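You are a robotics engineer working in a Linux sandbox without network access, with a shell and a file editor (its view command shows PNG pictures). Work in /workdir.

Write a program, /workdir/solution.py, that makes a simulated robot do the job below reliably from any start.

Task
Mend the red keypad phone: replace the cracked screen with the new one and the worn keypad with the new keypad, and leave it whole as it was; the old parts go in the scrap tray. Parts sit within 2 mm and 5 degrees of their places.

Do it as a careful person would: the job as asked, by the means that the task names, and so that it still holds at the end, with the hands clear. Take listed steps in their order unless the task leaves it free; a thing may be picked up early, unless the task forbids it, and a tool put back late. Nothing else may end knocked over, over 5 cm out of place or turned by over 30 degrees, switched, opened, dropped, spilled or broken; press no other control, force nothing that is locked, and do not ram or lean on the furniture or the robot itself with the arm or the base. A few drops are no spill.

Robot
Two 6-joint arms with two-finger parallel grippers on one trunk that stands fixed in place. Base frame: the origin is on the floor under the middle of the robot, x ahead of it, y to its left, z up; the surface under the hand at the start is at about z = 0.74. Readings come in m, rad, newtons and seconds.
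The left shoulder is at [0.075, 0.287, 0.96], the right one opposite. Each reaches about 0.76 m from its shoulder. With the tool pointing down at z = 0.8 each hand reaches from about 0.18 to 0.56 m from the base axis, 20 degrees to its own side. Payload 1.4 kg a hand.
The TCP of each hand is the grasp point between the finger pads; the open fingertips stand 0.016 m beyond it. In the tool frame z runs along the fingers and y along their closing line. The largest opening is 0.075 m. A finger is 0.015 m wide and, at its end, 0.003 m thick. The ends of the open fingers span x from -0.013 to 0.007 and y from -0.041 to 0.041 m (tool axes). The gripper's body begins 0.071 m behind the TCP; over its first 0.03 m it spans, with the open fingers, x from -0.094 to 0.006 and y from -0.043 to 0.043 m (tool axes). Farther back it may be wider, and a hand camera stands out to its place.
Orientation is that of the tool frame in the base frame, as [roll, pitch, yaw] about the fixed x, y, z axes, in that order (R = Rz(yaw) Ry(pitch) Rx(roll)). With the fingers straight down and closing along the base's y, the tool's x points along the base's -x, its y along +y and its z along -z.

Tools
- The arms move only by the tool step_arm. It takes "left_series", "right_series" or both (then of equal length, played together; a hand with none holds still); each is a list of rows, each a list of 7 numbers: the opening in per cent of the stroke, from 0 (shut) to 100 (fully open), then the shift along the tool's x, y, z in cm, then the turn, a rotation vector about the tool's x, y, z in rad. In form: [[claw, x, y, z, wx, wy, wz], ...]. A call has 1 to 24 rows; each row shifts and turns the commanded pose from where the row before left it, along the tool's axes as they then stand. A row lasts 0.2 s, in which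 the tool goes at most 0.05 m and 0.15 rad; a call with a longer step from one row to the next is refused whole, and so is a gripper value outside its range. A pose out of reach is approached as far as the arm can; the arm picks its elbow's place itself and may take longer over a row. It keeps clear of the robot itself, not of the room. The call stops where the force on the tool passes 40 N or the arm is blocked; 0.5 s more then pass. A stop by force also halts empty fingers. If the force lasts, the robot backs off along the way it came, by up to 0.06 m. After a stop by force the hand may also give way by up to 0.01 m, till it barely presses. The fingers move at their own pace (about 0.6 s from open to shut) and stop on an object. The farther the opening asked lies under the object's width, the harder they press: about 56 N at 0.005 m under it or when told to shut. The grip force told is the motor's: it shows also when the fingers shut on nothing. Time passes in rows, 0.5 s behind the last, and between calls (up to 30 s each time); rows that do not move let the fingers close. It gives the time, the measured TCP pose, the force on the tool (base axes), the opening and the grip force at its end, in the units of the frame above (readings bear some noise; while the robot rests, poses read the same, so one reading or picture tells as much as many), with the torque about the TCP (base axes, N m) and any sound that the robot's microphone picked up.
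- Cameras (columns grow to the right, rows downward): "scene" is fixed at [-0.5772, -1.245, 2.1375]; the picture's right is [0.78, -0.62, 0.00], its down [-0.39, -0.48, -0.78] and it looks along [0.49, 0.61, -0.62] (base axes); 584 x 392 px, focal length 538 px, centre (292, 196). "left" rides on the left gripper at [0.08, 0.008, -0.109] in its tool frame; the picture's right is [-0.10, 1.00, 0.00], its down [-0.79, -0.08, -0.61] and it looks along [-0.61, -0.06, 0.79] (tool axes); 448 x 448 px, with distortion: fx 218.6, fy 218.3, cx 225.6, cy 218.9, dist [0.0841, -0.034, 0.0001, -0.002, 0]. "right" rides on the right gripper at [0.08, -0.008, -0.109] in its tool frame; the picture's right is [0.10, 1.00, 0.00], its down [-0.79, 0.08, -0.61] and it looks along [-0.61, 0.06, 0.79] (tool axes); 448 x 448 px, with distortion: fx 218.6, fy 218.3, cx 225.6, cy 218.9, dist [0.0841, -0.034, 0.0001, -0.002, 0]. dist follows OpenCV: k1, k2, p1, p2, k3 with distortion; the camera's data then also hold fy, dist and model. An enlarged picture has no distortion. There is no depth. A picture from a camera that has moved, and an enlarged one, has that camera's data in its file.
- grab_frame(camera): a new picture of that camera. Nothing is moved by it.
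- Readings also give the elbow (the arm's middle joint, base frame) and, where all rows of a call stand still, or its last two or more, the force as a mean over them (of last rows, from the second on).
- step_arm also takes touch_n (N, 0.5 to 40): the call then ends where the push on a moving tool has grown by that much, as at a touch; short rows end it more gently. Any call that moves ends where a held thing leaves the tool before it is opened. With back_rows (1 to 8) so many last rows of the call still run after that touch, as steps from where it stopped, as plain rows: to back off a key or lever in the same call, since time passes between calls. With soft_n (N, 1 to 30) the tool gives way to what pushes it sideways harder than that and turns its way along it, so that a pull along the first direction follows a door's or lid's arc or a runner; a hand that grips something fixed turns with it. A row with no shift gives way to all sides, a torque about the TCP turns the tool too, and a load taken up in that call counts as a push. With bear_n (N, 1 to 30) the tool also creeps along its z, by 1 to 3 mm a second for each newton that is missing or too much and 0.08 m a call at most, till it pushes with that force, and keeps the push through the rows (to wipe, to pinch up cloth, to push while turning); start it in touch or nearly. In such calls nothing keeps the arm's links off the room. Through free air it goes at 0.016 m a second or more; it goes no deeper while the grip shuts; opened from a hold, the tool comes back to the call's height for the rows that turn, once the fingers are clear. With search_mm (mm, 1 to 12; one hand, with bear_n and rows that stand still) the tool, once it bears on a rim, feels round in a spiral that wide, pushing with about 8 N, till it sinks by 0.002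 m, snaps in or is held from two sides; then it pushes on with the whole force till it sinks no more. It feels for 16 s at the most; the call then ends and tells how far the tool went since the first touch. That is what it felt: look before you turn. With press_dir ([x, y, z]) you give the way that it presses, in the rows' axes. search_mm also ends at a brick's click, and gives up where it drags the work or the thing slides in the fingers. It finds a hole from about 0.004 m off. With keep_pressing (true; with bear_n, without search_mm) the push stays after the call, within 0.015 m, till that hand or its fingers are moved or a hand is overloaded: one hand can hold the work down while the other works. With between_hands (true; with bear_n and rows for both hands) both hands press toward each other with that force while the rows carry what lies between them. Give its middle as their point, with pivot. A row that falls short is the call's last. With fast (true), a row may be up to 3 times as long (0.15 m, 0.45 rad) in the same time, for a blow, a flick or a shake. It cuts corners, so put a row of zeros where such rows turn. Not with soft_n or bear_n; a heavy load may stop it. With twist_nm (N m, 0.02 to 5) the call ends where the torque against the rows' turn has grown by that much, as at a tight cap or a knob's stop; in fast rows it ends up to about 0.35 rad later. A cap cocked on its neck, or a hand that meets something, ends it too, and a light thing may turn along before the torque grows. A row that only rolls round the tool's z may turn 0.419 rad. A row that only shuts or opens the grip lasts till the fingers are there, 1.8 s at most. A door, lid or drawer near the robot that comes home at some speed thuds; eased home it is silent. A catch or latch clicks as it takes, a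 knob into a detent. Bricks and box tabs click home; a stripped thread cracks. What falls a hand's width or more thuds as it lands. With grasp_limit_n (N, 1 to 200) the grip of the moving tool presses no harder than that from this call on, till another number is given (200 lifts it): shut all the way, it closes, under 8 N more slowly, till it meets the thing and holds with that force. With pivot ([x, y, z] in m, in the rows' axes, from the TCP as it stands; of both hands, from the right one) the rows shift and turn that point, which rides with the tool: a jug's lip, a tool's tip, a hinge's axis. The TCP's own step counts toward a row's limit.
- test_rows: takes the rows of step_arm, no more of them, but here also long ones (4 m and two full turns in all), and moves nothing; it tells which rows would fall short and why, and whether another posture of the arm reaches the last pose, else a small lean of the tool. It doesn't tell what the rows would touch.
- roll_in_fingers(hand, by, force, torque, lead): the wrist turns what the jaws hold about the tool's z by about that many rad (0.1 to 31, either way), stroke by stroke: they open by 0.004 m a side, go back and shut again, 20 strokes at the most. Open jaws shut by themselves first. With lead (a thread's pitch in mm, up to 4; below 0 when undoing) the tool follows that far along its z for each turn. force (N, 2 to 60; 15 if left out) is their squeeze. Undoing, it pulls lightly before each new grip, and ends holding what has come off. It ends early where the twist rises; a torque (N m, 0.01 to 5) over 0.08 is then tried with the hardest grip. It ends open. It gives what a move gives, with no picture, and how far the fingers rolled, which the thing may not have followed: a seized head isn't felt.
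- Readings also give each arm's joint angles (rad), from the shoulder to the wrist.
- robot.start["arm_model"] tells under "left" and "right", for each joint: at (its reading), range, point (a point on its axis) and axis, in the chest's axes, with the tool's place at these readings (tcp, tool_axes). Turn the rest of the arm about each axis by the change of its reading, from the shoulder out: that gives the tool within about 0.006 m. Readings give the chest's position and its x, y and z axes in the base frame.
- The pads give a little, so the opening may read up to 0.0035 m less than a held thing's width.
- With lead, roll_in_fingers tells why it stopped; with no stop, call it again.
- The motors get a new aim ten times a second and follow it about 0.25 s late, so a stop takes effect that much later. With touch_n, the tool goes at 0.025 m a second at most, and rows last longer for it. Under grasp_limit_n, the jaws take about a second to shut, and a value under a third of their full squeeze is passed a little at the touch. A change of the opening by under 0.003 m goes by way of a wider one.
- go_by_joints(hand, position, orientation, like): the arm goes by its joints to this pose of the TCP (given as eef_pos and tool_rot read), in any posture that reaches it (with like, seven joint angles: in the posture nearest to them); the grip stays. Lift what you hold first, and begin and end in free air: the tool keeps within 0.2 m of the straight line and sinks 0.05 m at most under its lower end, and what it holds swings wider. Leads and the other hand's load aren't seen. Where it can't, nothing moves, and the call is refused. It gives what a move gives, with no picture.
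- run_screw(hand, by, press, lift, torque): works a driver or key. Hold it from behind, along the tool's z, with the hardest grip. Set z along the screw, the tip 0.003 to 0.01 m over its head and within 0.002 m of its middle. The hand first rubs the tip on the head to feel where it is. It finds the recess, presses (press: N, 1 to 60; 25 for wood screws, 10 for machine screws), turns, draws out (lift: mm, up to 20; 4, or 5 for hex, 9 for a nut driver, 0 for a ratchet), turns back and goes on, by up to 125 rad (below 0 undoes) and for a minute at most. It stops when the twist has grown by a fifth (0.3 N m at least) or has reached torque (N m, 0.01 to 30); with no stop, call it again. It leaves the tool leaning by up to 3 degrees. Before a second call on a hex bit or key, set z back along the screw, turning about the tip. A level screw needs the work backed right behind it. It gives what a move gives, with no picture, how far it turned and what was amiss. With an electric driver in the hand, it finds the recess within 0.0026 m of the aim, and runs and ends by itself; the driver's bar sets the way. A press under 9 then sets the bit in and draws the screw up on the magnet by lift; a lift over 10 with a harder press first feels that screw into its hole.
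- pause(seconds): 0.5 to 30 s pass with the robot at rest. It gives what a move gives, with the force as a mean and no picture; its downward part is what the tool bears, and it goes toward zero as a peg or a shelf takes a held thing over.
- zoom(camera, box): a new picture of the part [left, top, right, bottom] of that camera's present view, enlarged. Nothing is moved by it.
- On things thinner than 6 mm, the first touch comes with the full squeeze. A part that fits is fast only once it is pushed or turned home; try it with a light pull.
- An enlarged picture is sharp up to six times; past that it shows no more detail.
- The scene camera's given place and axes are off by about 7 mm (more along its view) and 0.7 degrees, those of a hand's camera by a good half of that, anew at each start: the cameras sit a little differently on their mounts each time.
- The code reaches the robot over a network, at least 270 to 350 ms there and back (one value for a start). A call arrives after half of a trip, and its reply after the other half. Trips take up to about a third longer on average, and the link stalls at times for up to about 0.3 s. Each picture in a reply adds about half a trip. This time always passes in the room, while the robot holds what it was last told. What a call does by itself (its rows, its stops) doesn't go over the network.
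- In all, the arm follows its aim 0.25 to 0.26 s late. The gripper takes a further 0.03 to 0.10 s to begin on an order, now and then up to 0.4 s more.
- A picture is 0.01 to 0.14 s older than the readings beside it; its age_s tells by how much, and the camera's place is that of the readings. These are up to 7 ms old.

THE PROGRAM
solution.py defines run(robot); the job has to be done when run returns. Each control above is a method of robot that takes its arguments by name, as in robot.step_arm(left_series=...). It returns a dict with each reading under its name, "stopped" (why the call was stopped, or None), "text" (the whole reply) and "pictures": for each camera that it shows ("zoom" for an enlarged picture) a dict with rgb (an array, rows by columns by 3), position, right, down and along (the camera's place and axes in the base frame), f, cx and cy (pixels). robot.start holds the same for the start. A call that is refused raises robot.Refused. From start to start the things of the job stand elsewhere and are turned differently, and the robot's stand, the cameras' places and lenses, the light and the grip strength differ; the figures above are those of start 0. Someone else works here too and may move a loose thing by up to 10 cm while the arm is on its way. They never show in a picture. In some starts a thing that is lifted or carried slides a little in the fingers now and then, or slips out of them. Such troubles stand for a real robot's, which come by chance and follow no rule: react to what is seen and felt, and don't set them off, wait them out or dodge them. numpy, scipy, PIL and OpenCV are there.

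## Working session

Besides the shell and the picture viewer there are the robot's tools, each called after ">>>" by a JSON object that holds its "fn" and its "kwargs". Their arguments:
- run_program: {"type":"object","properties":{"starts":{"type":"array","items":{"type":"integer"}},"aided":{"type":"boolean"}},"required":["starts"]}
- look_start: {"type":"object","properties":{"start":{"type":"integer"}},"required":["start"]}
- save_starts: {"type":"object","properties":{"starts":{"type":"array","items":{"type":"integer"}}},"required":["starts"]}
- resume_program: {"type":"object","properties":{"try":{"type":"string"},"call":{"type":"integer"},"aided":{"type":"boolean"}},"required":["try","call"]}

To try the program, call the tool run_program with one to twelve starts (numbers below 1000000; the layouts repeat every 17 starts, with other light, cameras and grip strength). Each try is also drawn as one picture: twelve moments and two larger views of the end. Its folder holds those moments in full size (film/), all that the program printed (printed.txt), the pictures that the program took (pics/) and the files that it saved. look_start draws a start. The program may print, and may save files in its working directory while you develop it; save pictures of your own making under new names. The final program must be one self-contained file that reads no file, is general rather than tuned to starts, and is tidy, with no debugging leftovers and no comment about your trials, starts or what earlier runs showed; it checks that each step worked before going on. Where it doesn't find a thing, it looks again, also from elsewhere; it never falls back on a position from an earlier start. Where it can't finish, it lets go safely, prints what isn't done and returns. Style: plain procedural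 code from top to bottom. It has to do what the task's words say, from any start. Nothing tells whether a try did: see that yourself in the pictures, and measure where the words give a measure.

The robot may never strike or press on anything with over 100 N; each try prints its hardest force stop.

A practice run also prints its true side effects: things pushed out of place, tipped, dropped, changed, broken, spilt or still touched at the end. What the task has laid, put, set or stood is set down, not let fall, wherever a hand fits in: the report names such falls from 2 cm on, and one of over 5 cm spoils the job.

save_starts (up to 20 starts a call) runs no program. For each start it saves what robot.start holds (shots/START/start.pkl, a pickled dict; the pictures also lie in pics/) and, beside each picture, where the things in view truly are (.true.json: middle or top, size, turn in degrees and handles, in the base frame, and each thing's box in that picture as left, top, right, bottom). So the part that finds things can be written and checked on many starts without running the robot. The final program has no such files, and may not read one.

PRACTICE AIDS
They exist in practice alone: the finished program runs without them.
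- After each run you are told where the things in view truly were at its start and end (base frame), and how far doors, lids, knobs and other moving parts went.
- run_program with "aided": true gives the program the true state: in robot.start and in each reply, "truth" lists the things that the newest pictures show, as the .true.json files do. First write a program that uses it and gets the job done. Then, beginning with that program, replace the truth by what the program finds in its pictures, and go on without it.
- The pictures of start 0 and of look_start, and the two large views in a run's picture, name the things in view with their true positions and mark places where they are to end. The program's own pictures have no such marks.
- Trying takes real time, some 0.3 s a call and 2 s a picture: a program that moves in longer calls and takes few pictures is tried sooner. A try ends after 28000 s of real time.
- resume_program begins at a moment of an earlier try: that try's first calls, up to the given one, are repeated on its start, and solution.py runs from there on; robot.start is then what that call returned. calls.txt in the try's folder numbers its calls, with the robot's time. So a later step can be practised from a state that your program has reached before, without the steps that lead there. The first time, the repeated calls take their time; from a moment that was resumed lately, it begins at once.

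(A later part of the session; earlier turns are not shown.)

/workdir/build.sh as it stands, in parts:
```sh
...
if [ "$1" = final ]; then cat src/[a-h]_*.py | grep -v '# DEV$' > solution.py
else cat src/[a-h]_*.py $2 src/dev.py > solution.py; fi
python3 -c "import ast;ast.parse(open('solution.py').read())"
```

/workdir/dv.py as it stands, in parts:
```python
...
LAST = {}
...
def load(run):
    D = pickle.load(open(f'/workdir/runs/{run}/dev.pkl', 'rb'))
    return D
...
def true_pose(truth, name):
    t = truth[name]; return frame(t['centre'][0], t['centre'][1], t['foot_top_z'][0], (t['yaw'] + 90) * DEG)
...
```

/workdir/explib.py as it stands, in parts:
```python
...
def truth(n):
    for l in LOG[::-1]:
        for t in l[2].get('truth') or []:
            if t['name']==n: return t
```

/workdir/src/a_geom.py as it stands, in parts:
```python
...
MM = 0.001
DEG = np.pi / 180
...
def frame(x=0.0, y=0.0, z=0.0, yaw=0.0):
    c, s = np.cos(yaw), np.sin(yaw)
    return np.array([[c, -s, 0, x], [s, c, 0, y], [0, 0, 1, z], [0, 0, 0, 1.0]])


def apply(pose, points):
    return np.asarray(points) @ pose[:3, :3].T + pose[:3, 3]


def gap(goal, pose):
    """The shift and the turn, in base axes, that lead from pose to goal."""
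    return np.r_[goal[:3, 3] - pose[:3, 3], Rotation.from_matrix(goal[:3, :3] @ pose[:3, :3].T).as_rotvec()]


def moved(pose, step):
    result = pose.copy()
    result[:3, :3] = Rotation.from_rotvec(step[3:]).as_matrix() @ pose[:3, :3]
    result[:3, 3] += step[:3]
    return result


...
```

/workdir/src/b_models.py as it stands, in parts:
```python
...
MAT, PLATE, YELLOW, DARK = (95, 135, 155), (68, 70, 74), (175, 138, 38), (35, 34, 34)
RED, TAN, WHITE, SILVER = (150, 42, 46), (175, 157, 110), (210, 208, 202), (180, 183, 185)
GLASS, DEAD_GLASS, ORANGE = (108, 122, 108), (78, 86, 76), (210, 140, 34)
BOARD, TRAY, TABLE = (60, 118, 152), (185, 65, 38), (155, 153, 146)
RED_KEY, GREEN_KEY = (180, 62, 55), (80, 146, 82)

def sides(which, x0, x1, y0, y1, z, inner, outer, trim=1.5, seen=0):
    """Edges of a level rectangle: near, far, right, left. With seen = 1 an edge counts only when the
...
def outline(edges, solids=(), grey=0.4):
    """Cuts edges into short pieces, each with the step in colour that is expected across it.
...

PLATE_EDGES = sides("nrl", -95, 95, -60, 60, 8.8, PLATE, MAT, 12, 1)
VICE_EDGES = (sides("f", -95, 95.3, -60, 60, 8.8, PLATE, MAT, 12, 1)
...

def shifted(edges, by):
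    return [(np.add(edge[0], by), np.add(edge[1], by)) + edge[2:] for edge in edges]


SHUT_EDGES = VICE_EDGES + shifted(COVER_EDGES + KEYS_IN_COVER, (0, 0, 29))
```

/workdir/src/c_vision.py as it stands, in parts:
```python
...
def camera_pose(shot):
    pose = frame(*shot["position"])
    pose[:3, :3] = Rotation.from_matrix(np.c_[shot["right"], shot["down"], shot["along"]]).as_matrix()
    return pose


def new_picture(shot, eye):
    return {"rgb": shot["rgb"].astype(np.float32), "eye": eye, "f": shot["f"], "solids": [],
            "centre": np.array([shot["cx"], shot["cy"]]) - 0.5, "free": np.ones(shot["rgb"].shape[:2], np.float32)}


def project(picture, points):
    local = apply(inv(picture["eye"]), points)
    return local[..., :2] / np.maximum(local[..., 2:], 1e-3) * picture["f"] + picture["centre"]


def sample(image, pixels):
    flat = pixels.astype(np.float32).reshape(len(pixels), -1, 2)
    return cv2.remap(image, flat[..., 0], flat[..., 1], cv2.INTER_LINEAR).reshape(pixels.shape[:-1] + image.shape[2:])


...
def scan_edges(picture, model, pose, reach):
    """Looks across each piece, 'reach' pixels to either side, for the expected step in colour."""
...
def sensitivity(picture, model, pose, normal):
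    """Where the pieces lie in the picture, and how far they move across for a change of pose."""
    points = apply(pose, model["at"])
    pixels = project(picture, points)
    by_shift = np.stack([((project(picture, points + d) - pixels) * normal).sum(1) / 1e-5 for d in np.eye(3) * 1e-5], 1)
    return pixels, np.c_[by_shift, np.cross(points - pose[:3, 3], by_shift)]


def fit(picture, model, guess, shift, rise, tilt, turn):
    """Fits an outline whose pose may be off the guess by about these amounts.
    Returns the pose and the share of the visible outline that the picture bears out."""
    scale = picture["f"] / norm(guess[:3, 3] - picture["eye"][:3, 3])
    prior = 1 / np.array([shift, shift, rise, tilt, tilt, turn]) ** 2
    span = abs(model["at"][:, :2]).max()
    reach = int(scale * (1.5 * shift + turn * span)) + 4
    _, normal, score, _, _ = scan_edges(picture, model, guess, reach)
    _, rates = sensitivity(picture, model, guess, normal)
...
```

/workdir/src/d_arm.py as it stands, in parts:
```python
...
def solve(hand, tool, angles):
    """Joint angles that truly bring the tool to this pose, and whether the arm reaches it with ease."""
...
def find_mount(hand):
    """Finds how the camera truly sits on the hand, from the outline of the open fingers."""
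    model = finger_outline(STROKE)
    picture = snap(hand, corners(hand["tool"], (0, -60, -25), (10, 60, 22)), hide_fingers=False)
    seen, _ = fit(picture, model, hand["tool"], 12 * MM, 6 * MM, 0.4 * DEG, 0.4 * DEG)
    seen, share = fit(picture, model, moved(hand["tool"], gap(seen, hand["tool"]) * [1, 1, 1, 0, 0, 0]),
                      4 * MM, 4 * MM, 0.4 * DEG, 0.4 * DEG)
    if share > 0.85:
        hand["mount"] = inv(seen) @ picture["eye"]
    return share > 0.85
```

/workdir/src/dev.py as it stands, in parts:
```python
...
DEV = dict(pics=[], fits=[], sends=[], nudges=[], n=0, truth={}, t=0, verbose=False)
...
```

View /workdir/o.png

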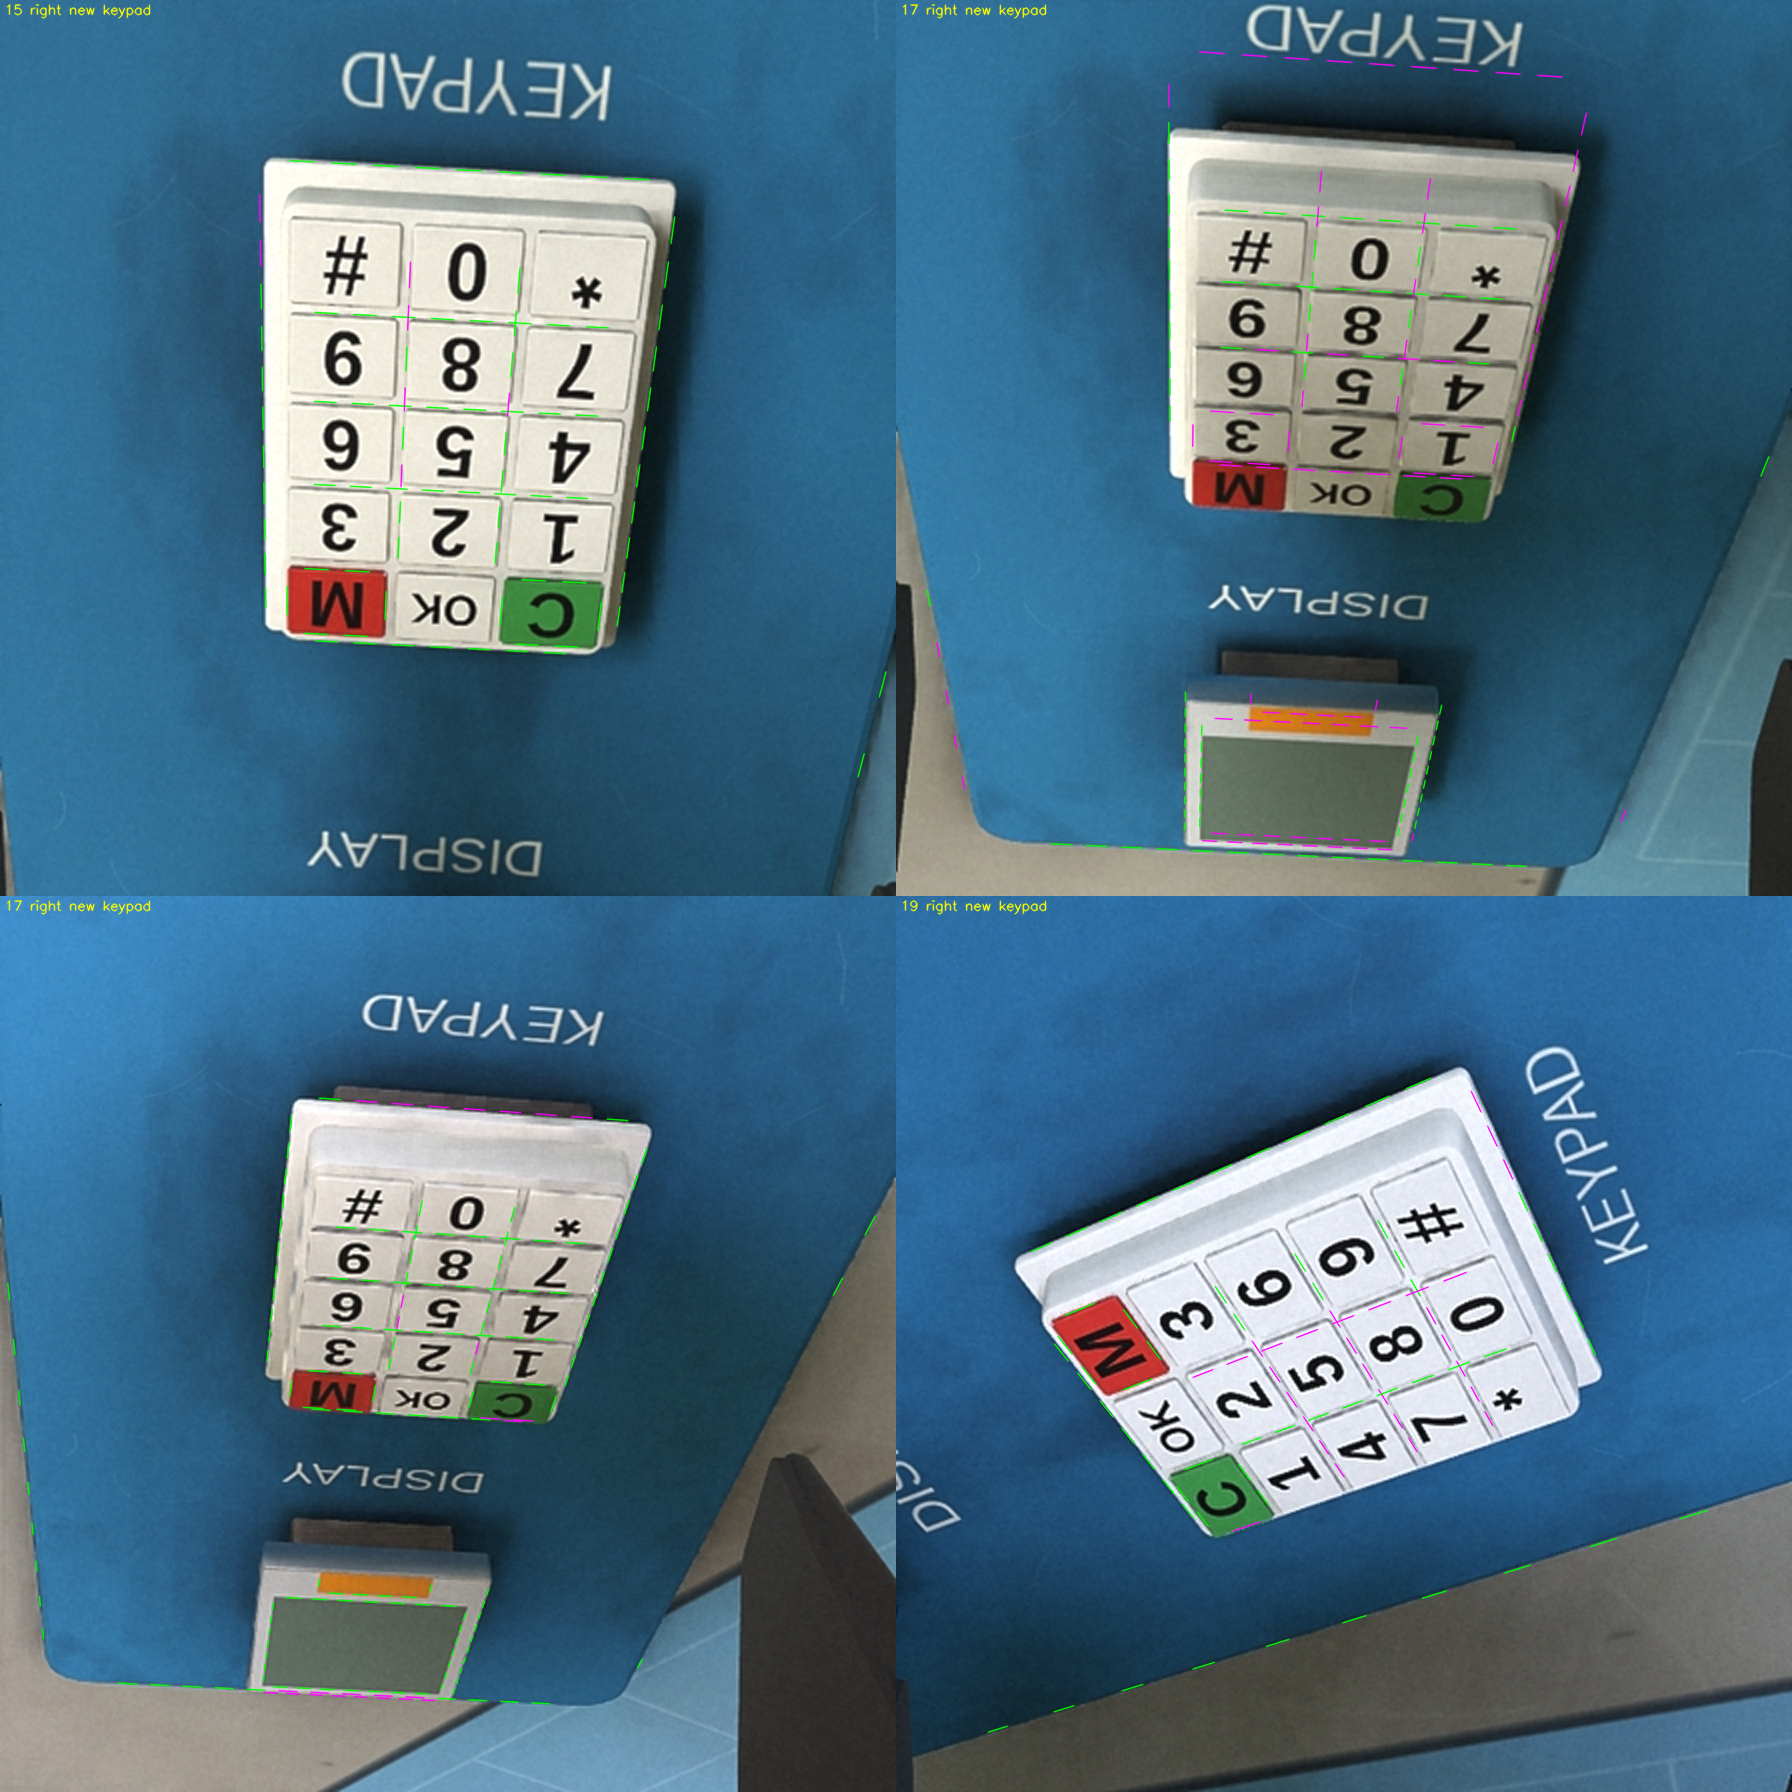

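```bash
cd /workdir; python3 - <<'E'
import re
s=open('src/b_models.py').read()
head=s[:s.index('PLATE_EDGES')]
head=head.replace('''RED_KEY, GREEN_KEY = (180, 62, 55), (80, 146, 82)''','''RED_KEY, GREEN_KEY, GROOVE = (180, 62, 55), (80, 146, 82), (120, 106, 70)''').replace('''BOARD, TRAY, TABLE = (60, 118, 152), (185, 65, 38), (155, 153, 146)''','''CIRCUIT, TRAY, TABLE, GROUND = (35, 72, 50), (185, 65, 38), (155, 153, 146), (75, 110, 120)''')
tail='''def shifted(edges, by):
    return [(np.add(edge[0], by), np.add(edge[1], by)) + edge[2:] for edge in edges]


def keypad_edges(colour, ground):
    return (sides("nrl", -24.6, 24.6, -20.05, 20.05, 1.1, colour, ground, 6, 1)
            + sides("nrl", -24.7, 24.7, -20.05, 20.05, 0.25, colour, ground, 6, -1)
            + sides("f", -22.4, 22.4, -17.9, 17.9, 7.35, colour, ground, 3, 1))


PLATE_EDGES = sides("nrl", -95, 95, -60, 60, 8.8, PLATE, MAT, 12, 1)
VICE_EDGES = (sides("f", -95, 95.3, -60, 60, 8.8, PLATE, MAT, 12, 1)
              + sides("frl", -68, -56.7, -25.9, 25.9, 25.65, YELLOW, PLATE, seen=1)
              + sides("frl", 56.7, 68, -25.9, 25.9, 25.65, YELLOW, PLATE, seen=1)
              + sides("f", 77.8, 89.05, -25.15, 25.15, 10.3, WHITE, PLATE))
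CIRCUIT_EDGES = (sides("nrl", -55.8, 55.8, -23.65, 23.65, 29.2, CIRCUIT, (55, 56, 60), 8)
                 + sides("f", -55.8, 55.8, -23.65, 23.65, 29.2, CIRCUIT, YELLOW, 8))
COVER_EDGES = (sides("nfrl", -55.9, 55.9, -23.96, 23.96, 0.2, RED, PLATE, 10, -1)
               + sides("nfrl", -56.2, 56.2, -23.85, 23.85, 7.25, RED, PLATE, 10, 1)
               + sides("nfrl", 11.93, 43.75, -16.3, 16.3, 8, DEAD_GLASS, RED, 2, -1)
               + sides("nfrl", -48.05, -2.85, -18.1, 18.1, 8, (110, 110, 100), RED, 2, -1))
SCREEN_EDGES = (sides("nfrl", -21, 21, -17.92, 17.92, 4.95, SILVER, GROUND, 2, 1)
                + sides("nfrl", -12.3, 18.55, -15.47, 15.47, 5, GLASS, SILVER, 1)
                + sides("nfrl", -20.5, -14.4, -8.78, 8.78, 5, ORANGE, SILVER, 1))
NEW_KEYPAD_EDGES = (keypad_edges(WHITE, GROUND) + sides("nrl", 13.35, 21.15, -17.05, -6.3, 8.1, RED_KEY, WHITE, 1)
                    + sides("nrl", 13.35, 21.15, 6.3, 17.05, 8.1, GREEN_KEY, WHITE, 1))
WORN_KEYPAD_EDGES = (keypad_edges(TAN, GROUND) + sides("rl", -20, 20, -5.27, 5.27, 8.4, TAN, GROOVE)
                     + [sides("f", 0, x, -16, 16, 8.4, TAN, GROOVE)[0] for x in (-13.95, -5.22, 3.51, 12.24)])
KEY_BLOCK = ((-21.9, -17.4, 0), (21.9, 17.4, 7))
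PHONE_BLOCK = ((-54, -22.5, 20), (54, 22.5, 28))

# Rough top views, as rectangles (x0, x1, y0, y1, colour) painted one over the other.
SCREEN_FACE = [(-23, 23, -20, 20, GROUND), (-21, 21, -18, 18, SILVER), (-12.3, 18.5, -15.5, 15.5, GLASS),
               (-20.5, -14.4, -8.8, 8.8, ORANGE)]
NEW_KEYPAD_FACE = [(-29, 27, -24, 24, GROUND), (-25, 23, -20, 20, WHITE), (13, 21, -17, -6, RED_KEY),
                   (13, 21, 6, 17, GREEN_KEY)]
WORN_KEYPAD_FACE = [(-31, 31, -26, 26, GROUND), (-24.5, 24.5, -20, 20, TAN)]
COVER_FACE = [(-64, 62, -30, 30, GROUND), (-58, 56, -24, 24, RED), (-48, -3, -18, 18, GROUND),
              (12, 44, -16, 16, GROUND)]
VICE_FACE = [(-110, 110, -75, 75, MAT), (-100, 88, -60, 60, PLATE), (-74, 68, -26, 26, YELLOW),
             (-56, 58, -24, 24, RED), (-45, 0, -18, 18, TAN), (15, 47, -16, 16, DEAD_GLASS)]
TRAY_FACE = [(-105, 105, -90, 90, TABLE), (-85, 85, -70, 70, TRAY)]

# half: half length, half width and height. seat: where it belongs along the phone.
# hold: the width between the fingers and the height of their tips above its underside.
THINGS = {
    "vice": {"half": (95, 60, 26), "face": VICE_FACE,
             "outline": outline(VICE_EDGES + PLATE_EDGES + shifted(COVER_EDGES, (0, 0, 29)), [PHONE_BLOCK])},
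    "tray": {"half": (85, 70, 24), "face": TRAY_FACE,
             "outline": outline(sides("nfrl", -85, 85, -70, 70, 24, TRAY, TABLE, 15, 1)
                                + sides("nfrl", -83.5, 83.5, -68.8, 68.8, 2, TRAY, TABLE, 15, -1))},
    "cover": {"half": (56, 24, 8), "face": COVER_FACE, "outline": outline(COVER_EDGES, grey=0.2),
              "seat": 0, "hold": (48, 2.5)},
    "worn keypad": {"half": (24.5, 20, 8.5), "face": WORN_KEYPAD_FACE,
                    "outline": outline(WORN_KEYPAD_EDGES, [KEY_BLOCK]), "seat": -25.5, "hold": (36, 2.7)},
    "cracked screen": {"half": (21, 18, 5), "face": SCREEN_FACE + [(-3, 14, -9, 4, DEAD_GLASS)],
                       "outline": outline(SCREEN_EDGES, grey=0.6), "seat": 25.5, "hold": (36, 1)},
    "new screen": {"half": (21, 18, 5), "face": SCREEN_FACE,
                   "outline": outline(SCREEN_EDGES, grey=0.6), "seat": 25.5, "hold": (36, 1)},
    "new keypad": {"half": (24.5, 20, 8.5), "face": NEW_KEYPAD_FACE,
                   "outline": outline(NEW_KEYPAD_EDGES, [KEY_BLOCK], grey=0.6), "seat": -25.5, "hold": (36, 2.7)},
}


def box_of(name, margin=0.0):
    x, y, z = THINGS[name]["half"]
    return (-x - margin, -y - margin, 0), (x + margin, y + margin, z)
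'''
open('src/b_models.py','w').write(head+tail)

s=open('src/c_vision.py').read()
head=s[:s.index('def fit(')]
tail='''def likely_poses(picture, model, guess, shift, turn, pitch):
    """Slides and turns an outline about the guess; gives the few poses where most pieces meet an edge."""
    scale = picture["f"] / norm(guess[:3, 3] - picture["eye"][:3, 3])
    span = abs(model["at"][:, :2]).max()
    reach = int(scale * (1.5 * shift + turn * span)) + 4
    _, normal, score, _, _ = scan_edges(picture, model, guess, reach)
    _, rates = sensitivity(picture, model, guess, normal)
    shifts = np.linspace(-shift, shift, 2 * int(shift / pitch) + 3)
    turns = np.linspace(-turn, turn, 2 * int(turn * span / pitch / 1.5) + 3)
    steps = np.stack(np.meshgrid(shifts, shifts, 0, 0, 0, turns), -1).reshape(-1, 6)
    score = cv2.dilate(score.astype(np.float32), np.ones((1, 1 + 2 * round(pitch * scale)), np.uint8))
    score = gaussian_filter1d(score, max(1, pitch * scale), axis=1)
    columns = np.clip(np.rint(steps @ rates.T).astype(int) + reach, 0, 2 * reach)
    votes = score[np.arange(len(rates)), columns].sum(1)
    poses = []
    while len(poses) < 3 and votes.max() > 0:
        best = steps[votes.argmax()]
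        votes[norm((steps - best) * [1, 1, 0, 0, 0, span / 2], axis=1) < 4 * pitch] = 0
        poses.append(moved(guess, best))
    return poses


def refine(picture, model, pose, guess, prior, blurs):
    """Draws an outline onto the edges near it. Returns its pose and the share of it that the picture
    bears out, taking the worse of its lengthwise and its crosswise edges."""
    for blur in blurs:
        scanned, normal, score, where, visible = scan_edges(picture, model, pose, int(3 * blur) + 2)
        for _ in range(3):
            pixels, rates = sensitivity(picture, model, pose, normal)
            misses = where - ((pixels - scanned) * normal).sum(1, keepdims=True)
            merits = score * np.exp(-0.5 * (misses / (1.5 * blur)) ** 2)
            miss, merit = misses[np.arange(len(misses)), merits.argmax(1)], merits.max(1)
            weight = merit / (1 + (miss / blur) ** 2) / blur ** 2
            pose = moved(pose, np.linalg.solve(rates.T * weight @ rates + np.diag(prior),
                                               rates.T @ (weight * miss) - prior * gap(pose, guess)))
    found = np.clip(merit / 0.3, 0, 1) / (1 + (miss / blur / 1.5) ** 4)
    crosswise = model["outward"][:, 1] == 0
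    shares = [found[group].sum() / max(visible[group].sum(), 0.25 * group.sum()) for group in (crosswise, ~crosswise)]
    DEV_refine(pose, found, visible)  # DEV
    return pose, 0.75 * min(shares) + 0.25 * max(shares)


def fit(picture, model, guess, shift, rise, tilt, turn):
    """Fits an outline whose pose may be off the guess by about these amounts (mm and degrees)."""
    scale = picture["f"] / norm(guess[:3, 3] - picture["eye"][:3, 3])
    prior = 1 / np.array([shift * MM, shift * MM, rise * MM, tilt * DEG, tilt * DEG, turn * DEG]) ** 2
    pitch = max(shift * MM / 12, 0.7 / scale, 0.3 * MM)
    blurs = np.geomspace(2.5 * max(1, pitch * scale), max(1, 0.25 * MM * scale), 4)
    starts = [guess] + likely_poses(picture, model, guess, shift * MM, turn * DEG, pitch)
    pose, share = max((refine(picture, model, start, guess, prior, blurs) for start in starts), key=lambda r: r[1])
    DEV_fit(picture, model, pose, share, guess, (shift, rise, tilt, turn))  # DEV
    return pose, share


def painted(face, yaw, cell):
    """A thing's rough top view at this yaw, with its mask."""
    radius = int(np.hypot(face[0][0], face[0][2]) / cell) + 1
    rows, columns = np.mgrid[-radius:radius + 1, -radius:radius + 1] * cell
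    x, y = rows * np.cos(yaw) + columns * np.sin(yaw), columns * np.cos(yaw) - rows * np.sin(yaw)
    covered = [(x >= x0) & (x <= x1) & (y >= y0) & (y <= y1) for x0, x1, y0, y1, _ in face]
    image = np.full(x.shape + (3,), face[0][4], np.float32)
    for inside, patch in zip(covered, face):
        image[inside] = patch[4]
    return tones(image), covered[0].astype(np.float32)


def tones(image):
    tone = np.log(cv2.GaussianBlur(image, (0, 0), 1) + 20)
    return tone - 0.65 * tone.mean(2, keepdims=True)


def lookalikes(picture, name, around, radius):
    """Poses near a place where a view from above resembles the thing, the most alike first."""
    thing = THINGS[name]
    cell = thing["half"][0] / 15
    count = int(radius / MM / cell) + 30
    grid = np.moveaxis(np.mgrid[-count:count + 1, -count:count + 1, 0:1][..., 0], 0, -1) * cell * MM + around
    pixels = project(picture, grid + (0, 0, thing["half"][2] * MM))
    shown = sample(picture["free"], pixels)[..., None]
    view = tones(sample(picture["rgb"], pixels) * shown + np.float32(GROUND) * (1 - shown))
    matches = []
    for yaw in np.arange(-180, 180, 12) * DEG:
        face, mask = painted(thing["face"], yaw, cell)
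        mask /= mask.sum()
        face -= (face * mask[..., None]).sum((0, 1))
        contrast = (face ** 2 * mask[..., None]).sum()
        spread = cv2.filter2D((view ** 2).sum(2), -1, mask) - (cv2.filter2D(view, -1, mask) ** 2).sum(2)
        common = sum(cv2.filter2D(view[..., k], -1, face[..., k] * mask) for k in range(3))
        match = common / np.sqrt(contrast * (spread + 0.2 * contrast))
        peaks = np.argwhere((match > 0.45) & (match == cv2.dilate(match, np.ones((15, 15), np.uint8))))
        matches += [(match[row, column], frame(*grid[row, column], yaw)) for row, column in peaks]
    poses = []
    for _, pose in sorted(matches, key=lambda match: -match[0]):
        if all(norm(gap(pose, other) / ([8 * cell * MM] * 3 + [0.6] * 3)) > 1 for other in poses):
            poses.append(pose)
            DEV_match(_)  # DEV
            if len(poses) == 6:
                break
    return poses


def is_genuine(picture, name, pose):
    """Tells the two screens apart: only the cracked one has a mottled glass."""
    if "screen" not in name:
        return True
    spots = np.moveaxis(np.mgrid[-6:14, -9:10, 5:6][..., 0], 0, -1) * MM
    glass = np.log(sample(picture["rgb"], project(picture, apply(pose, spots))).mean(2) + 20)
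    mottle = (cv2.GaussianBlur(glass, (0, 0), 0.7) - cv2.GaussianBlur(glass, (0, 0), 3)).std()
    DEV_match(mottle)  # DEV
    return (mottle > 0.04) == (name == "cracked screen")


def search(picture, name, around, radius):
    """The thing's pose if the picture shows it within this radius of a place, else None."""
    best, model = (None, 0.62), THINGS[name]["outline"]
    size = THINGS[name]["half"][0]
    for rough in lookalikes(picture, name, around, radius):
        pose, share = fit(picture, model, rough, 6 + size / 8, 15, 5, 8)
        pose, share = fit(picture, model, pose, 6, 10, 4, 3)
        if share > best[1] and is_genuine(picture, name, pose):
            best = pose, share + 0.05
    return best[0]
'''
open('src/c_vision.py','w').write(head+tail+'\n')
s=open('src/d_arm.py').read()
s=s.replace("12 * MM, 6 * MM, 0.4 * DEG, 0.4 * DEG","12, 6, 0.4, 0.4").replace("4 * MM, 4 * MM, 0.4 * DEG, 0.4 * DEG","4, 4, 0.4, 0.4")
open('src/d_arm.py','w').write(s)
s=open('dv.py').read()
s=re.sub(r"def DEV_fit.*\n","""REF={}; MATCH=[]
def DEV_match(v): MATCH.append(round(float(v),3))
def DEV_refine(pose,found,visible): REF[id(pose)]=(found>0.5,visible)
def DEV_fit(picture, model, pose, share, guess, prior): LAST.update(model=model, pose=pose, share=share, found=REF[id(pose)][0], visible=REF[id(pose)][1], guess=guess, prior=prior, eye=picture['eye']); REF.clear(); ALL.append(dict(LAST)); del ALL[:-50]
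ALL=[]
""",s,1)
open('dv.py','w').write(s)
s=open('src/dev.py').read()
s=re.sub(r"def DEV_fit.*\n.*\n","""REF = {}
def DEV_match(v): pass
def DEV_refine(pose, found, visible): REF[id(pose)] = (found > 0.5, visible)
def DEV_fit(picture, model, pose, share, guess, prior):
    found, visible = REF[id(pose)]; REF.clear()
    picture.setdefault('fits', []).append(dict(model=model, pose=pose, share=share, found=found, visible=visible, guess=guess, prior=prior, eye=picture['eye'], solids=list(picture['solids'])))
""",s,1)
open('src/dev.py','w').write(s)
E
cat > t14.py <<'E'
from ba2 import *
import time,json
TN={'vice':'phone vice','tray':'scrap tray','new screen':'new screen','new keypad':'new keypad'}
for s in range(0,17,2):
    st=pickle.load(open(f'shots/{s}/start.pkl','rb')); truth={}
    for f in glob.glob(f'shots/{s}/pics/*.true.json'):
        j=json.load(open(f))
        for t in (j if isinstance(j,list) else j['things']): truth[t['name']]=t
    for side,name in (('left','vice'),('left','tray'),('right','vice'),('right','new screen'),('right','new keypad')):
        sh=dict(st['pictures'][side]); K=np.array([[sh['f'],0,sh['cx']-.5],[0,sh['f'],sh['cy']-.5],[0,0,1]]); sh['rgb']=cv2.undistort(sh['rgb'],K,np.array(sh['dist']))
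        p=new_picture(sh,camera_pose(sh)); MATCH.clear(); ALL.clear(); t=time.time()
        T=search(p,name,np.array([0.43,0.15 if side=='left' else -0.15,0.74+(0.008 if 'new' in name else 0)]),0.2)
        print(s,side,name,None if T is None else (gap(T,true_pose(truth,TN[name]))*1e3).round(),MATCH[:6],[round(float(a['share']),2) for a in ALL[1::2]],round(time.time()-t,1))
E
python3 t14.py
```

```text
0 left vice [-14.  -1.   0.  18.  52. -17.] [0.739, 0.649, 0.573, 0.571, 0.563, 0.549] [0.67, 0.58, 0.2, 0.18, 0.11, 0.12] 2.0
0 left tray [  -7.   -4.   -7.  107.   32. 3128.] [0.757, 0.757, 0.617, 0.617, 0.564, 0.564] [1.0, 1.0, 0.58, 0.58, 0.27, 0.27] 1.1
0 right vice None [0.705, 0.631, 0.565, 0.498, 0.467, 0.465] [0.48, 0.36, 0.48, 0.31, 0.36, 0.13] 1.7
0 right new screen None [0.693, 0.586, 0.563, 0.548, 0.517, 0.506] [0.6, 0.4, 0.16, 0.29, 0.24, 0.21] 2.5
0 right new keypad [  7.   4. -17.  91. -58.  98.] [0.718, 0.578, 0.538, 0.519, 0.504, 0.499] [0.9, 0.42, 0.4, 0.77, 0.95, 0.49] 2.5
2 left vice [-11.   7.  -3.  44.  27.  12.] [0.763, 0.672, 0.591, 0.589, 0.574, 0.572] [0.69, 0.56, 0.17, 0.24, 0.21, 0.17] 1.8
2 left tray [   -9.     5.    -8.   -67.    29. -3116.] [0.683, 0.683, 0.641, 0.641, 0.611, 0.611] [0.74, 0.74, 0.37, 0.37, 0.29, 0.29] 1.1
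2 right vice [-28. -41.   5. -10.  42.  41.] [0.51, 0.495, 0.475, 0.473, 0.467, 0.467] [0.62, 0.25, 0.27, 0.17, 0.23, 0.69] 1.5
2 right new screen None [0.68, 0.569, 0.53, 0.518, 0.499, 0.494] [0.56, 0.47, 0.35, 0.38, 0.16, 0.32] 1.7
2 right new keypad [ -8. -11.  -6. -29.   9.  10.] [0.766, 0.638, 0.526, 0.52, 0.512, 0.512] [0.89, 0.4, 0.57, 0.28, 0.68, 0.36] 2.2
4 left vice None [0.668, 0.621, 0.564, 0.564, 0.548, 0.545] [0.6, 0.48, 0.24, 0.2, 0.11, 0.09] 1.8
4 left tray [ 12.  -9.  -6. -29. -34. -33.] [0.719, 0.719, 0.661, 0.661, 0.562, 0.562] [0.96, 0.96, 0.54, 0.54, 0.12, 0.12] 1.2
4 right vice [-6. 21. 14. 64.  1. 21.] [0.807, 0.724, 0.544, 0.506, 0.495] [0.78, 0.56, 0.14, 0.15, 0.17] 1.6
4 right new screen [  4.  20. -13.  18. -41.   4.] [0.73, 0.596, 0.557, 0.548, 0.545, 0.542] [0.79, 0.35, 0.33, 0.18, 0.2, 0.24] 2.0
4 right new keypad [  0.  19.  -8.  20. -45.  24.] [0.778, 0.626, 0.537, 0.529, 0.494, 0.492] [0.97, 0.69, 0.62, 0.41, 0.4, 0.45] 1.7
6 left vice [  9.  -7.   4.  -4. -57. -30.] [0.721, 0.661, 0.595, 0.586, 0.547, 0.542] [0.7, 0.56, 0.09, 0.08, 0.18, 0.25] 1.8
6 left tray [ 19.  -6.   2. -26. -54. -31.] [0.615, 0.615, 0.603, 0.603, 0.581, 0.581] [0.95, 0.95, 0.14, 0.13, 0.44, 0.44] 1.3
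6 right vice [  8.  -8.   5.  -1.  10. -63.] [0.8, 0.721, 0.56, 0.532, 0.514, 0.494] [0.78, 0.58, 0.77, 0.58, 0.23, 0.17] 1.8
6 right new screen [ -6.  -9.   2.  -0.  -3. -73.] [0.747, 0.606, 0.564, 0.547, 0.545, 0.538] [0.8, 0.4, 0.35, 0.27, 0.19, 0.25] 2.3
6 right new keypad [ -2.  -6.  -4. -17. -46. -63.] [0.775, 0.617, 0.541, 0.539, 0.515, 0.496] [0.98, 0.64, 0.41, 0.62, 0.79, 0.32] 2.4
8 left vice None [0.616, 0.608, 0.607, 0.593, 0.586, 0.572] [0.19, 0.13, 0.25, 0.16, 0.31, 0.16] 1.9
8 left tray [  -17.    16.    -5.  -122.    39. -3121.] [0.615, 0.615, 0.611, 0.611, 0.562, 0.562] [0.27, 0.26, 0.76, 0.76, 0.19, 0.19] 1.2
8 right vice None [0.543, 0.492, 0.483, 0.458] [0.18, 0.2, 0.14, 0.17] 1.1
8 right new screen None [0.522, 0.501, 0.463, 0.457] [0.39, 0.34, 0.39, 0.36] 1.5
8 right new keypad [-33.  -1.  -4.   4.  72.  55.] [0.65, 0.579, 0.573, 0.541, 0.527, 0.524] [0.92, 0.39, 0.38, 0.72, 0.32, 0.9] 1.7
10 left vice None [0.631, 0.578, 0.574, 0.563, 0.556, 0.549] [0.52, 0.27, 0.11, 0.45, 0.12, 0.1] 1.6
10 left tray [  13.  -28.    8.  -23.   73. 3088.] [0.713, 0.713, 0.68, 0.68, 0.581, 0.581] [0.79, 0.79, 0.37, 0.37, 0.2, 0.21] 0.8
10 right vice [  1.   7.   3.  10.   4. -11.] [0.803, 0.723, 0.541, 0.515, 0.482, 0.473] [0.85, 0.59, 0.86, 0.85, 0.59, 0.51] 1.4
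10 right new screen [  4.   6.  -8.  -8. -14.  -4.] [0.818, 0.631, 0.578, 0.577, 0.567, 0.561] [0.86, 0.3, 0.27, 0.32, 0.22, 0.4] 1.6
10 right new keypad [  1.   7.   1. -22. -10. -14.] [0.836, 0.639, 0.542, 0.534, 0.518, 0.504] [0.91, 0.71, 0.53, 0.4, 0.64, 0.79] 1.6
12 left vice None [0.679, 0.611, 0.586, 0.575, 0.569, 0.557] [0.52, 0.46, 0.17, 0.14, 0.14, 0.14] 1.6
12 left tray [    1.    10.   -45.     8.    66. -1518.] [0.697, 0.697, 0.687, 0.684, 0.574, 0.574] [0.76, 0.76, 0.78, 0.78, 0.19, 0.19] 1.2
12 right vice None [0.617, 0.579, 0.503, 0.5, 0.493, 0.483] [0.47, 0.35, 0.47, 0.11, 0.13, 0.15] 2.1
12 right new screen [ -1. -15.  -5. -28. -26.   2.] [0.747, 0.585, 0.536, 0.522, 0.506, 0.501] [0.75, 0.36, 0.26, 0.23, 0.32, 0.25] 2.6
12 right new keypad [ -7. -15.   6. -36.   5. -12.] [0.802, 0.616, 0.561, 0.546, 0.529, 0.506] [0.96, 0.77, 0.56, 0.4, 0.68, 0.42] 2.7
14 left vice [ -1.   2.   1.  21. -10. -41.] [0.709, 0.646, 0.582, 0.573, 0.545, 0.533] [0.68, 0.68, 0.18, 0.13, 0.2, 0.1] 2.0
14 left tray [ 12.   4.   5.  24.  -1. -41.] [0.707, 0.705, 0.702, 0.702, 0.568, 0.568] [0.9, 0.9, 0.86, 0.86, 0.2, 0.22] 1.4
14 right vice [ 14.  11.   4.  27.   3. -65.] [0.772, 0.726, 0.587, 0.54, 0.483] [0.85, 0.54, 0.85, 0.54, 0.14] 1.9
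14 right new screen [  3.  11.  -9.  17. -26. -67.] [0.801, 0.644, 0.585, 0.571, 0.563, 0.562] [0.94, 0.45, 0.48, 0.19, 0.22, 0.32] 2.4
14 right new keypad [ -1.  15. -14. -33.  17. -51.] [0.656, 0.568, 0.543, 0.519, 0.51, 0.493] [0.78, 0.64, 0.46, 0.8, 0.41, 0.69] 2.4
16 left vice None [0.675, 0.606, 0.584, 0.573, 0.567, 0.545] [0.56, 0.48, 0.13, 0.19, 0.18, 0.11] 2.0
16 left tray [ 14.  -7.  -6. -22. -22. -40.] [0.694, 0.694, 0.682, 0.681, 0.581, 0.581] [0.53, 0.53, 0.82, 0.82, 0.23, 0.23] 1.3
16 right vice None [0.729, 0.67, 0.526, 0.485, 0.484, 0.462] [0.62, 0.44, 0.57, 0.15, 0.34, 0.39] 1.9
16 right new screen [  6.   4.  -7.  59. -27. -41.] [0.646, 0.549, 0.546, 0.542, 0.525, 0.511] [0.63, 0.16, 0.37, 0.21, 0.19, 0.16] 2.2
16 right new keypad [ -1.   5.   0.  19.  24. -13.] [0.769, 0.6, 0.559, 0.532, 0.523, 0.516] [0.78, 0.43, 0.72, 0.71, 0.37, 0.47] 2.3<stdin>:205: DeprecationWarning: 'count' is passed as positional argument
<stdin>:213: DeprecationWarning: 'count' is passed as positional argument
```

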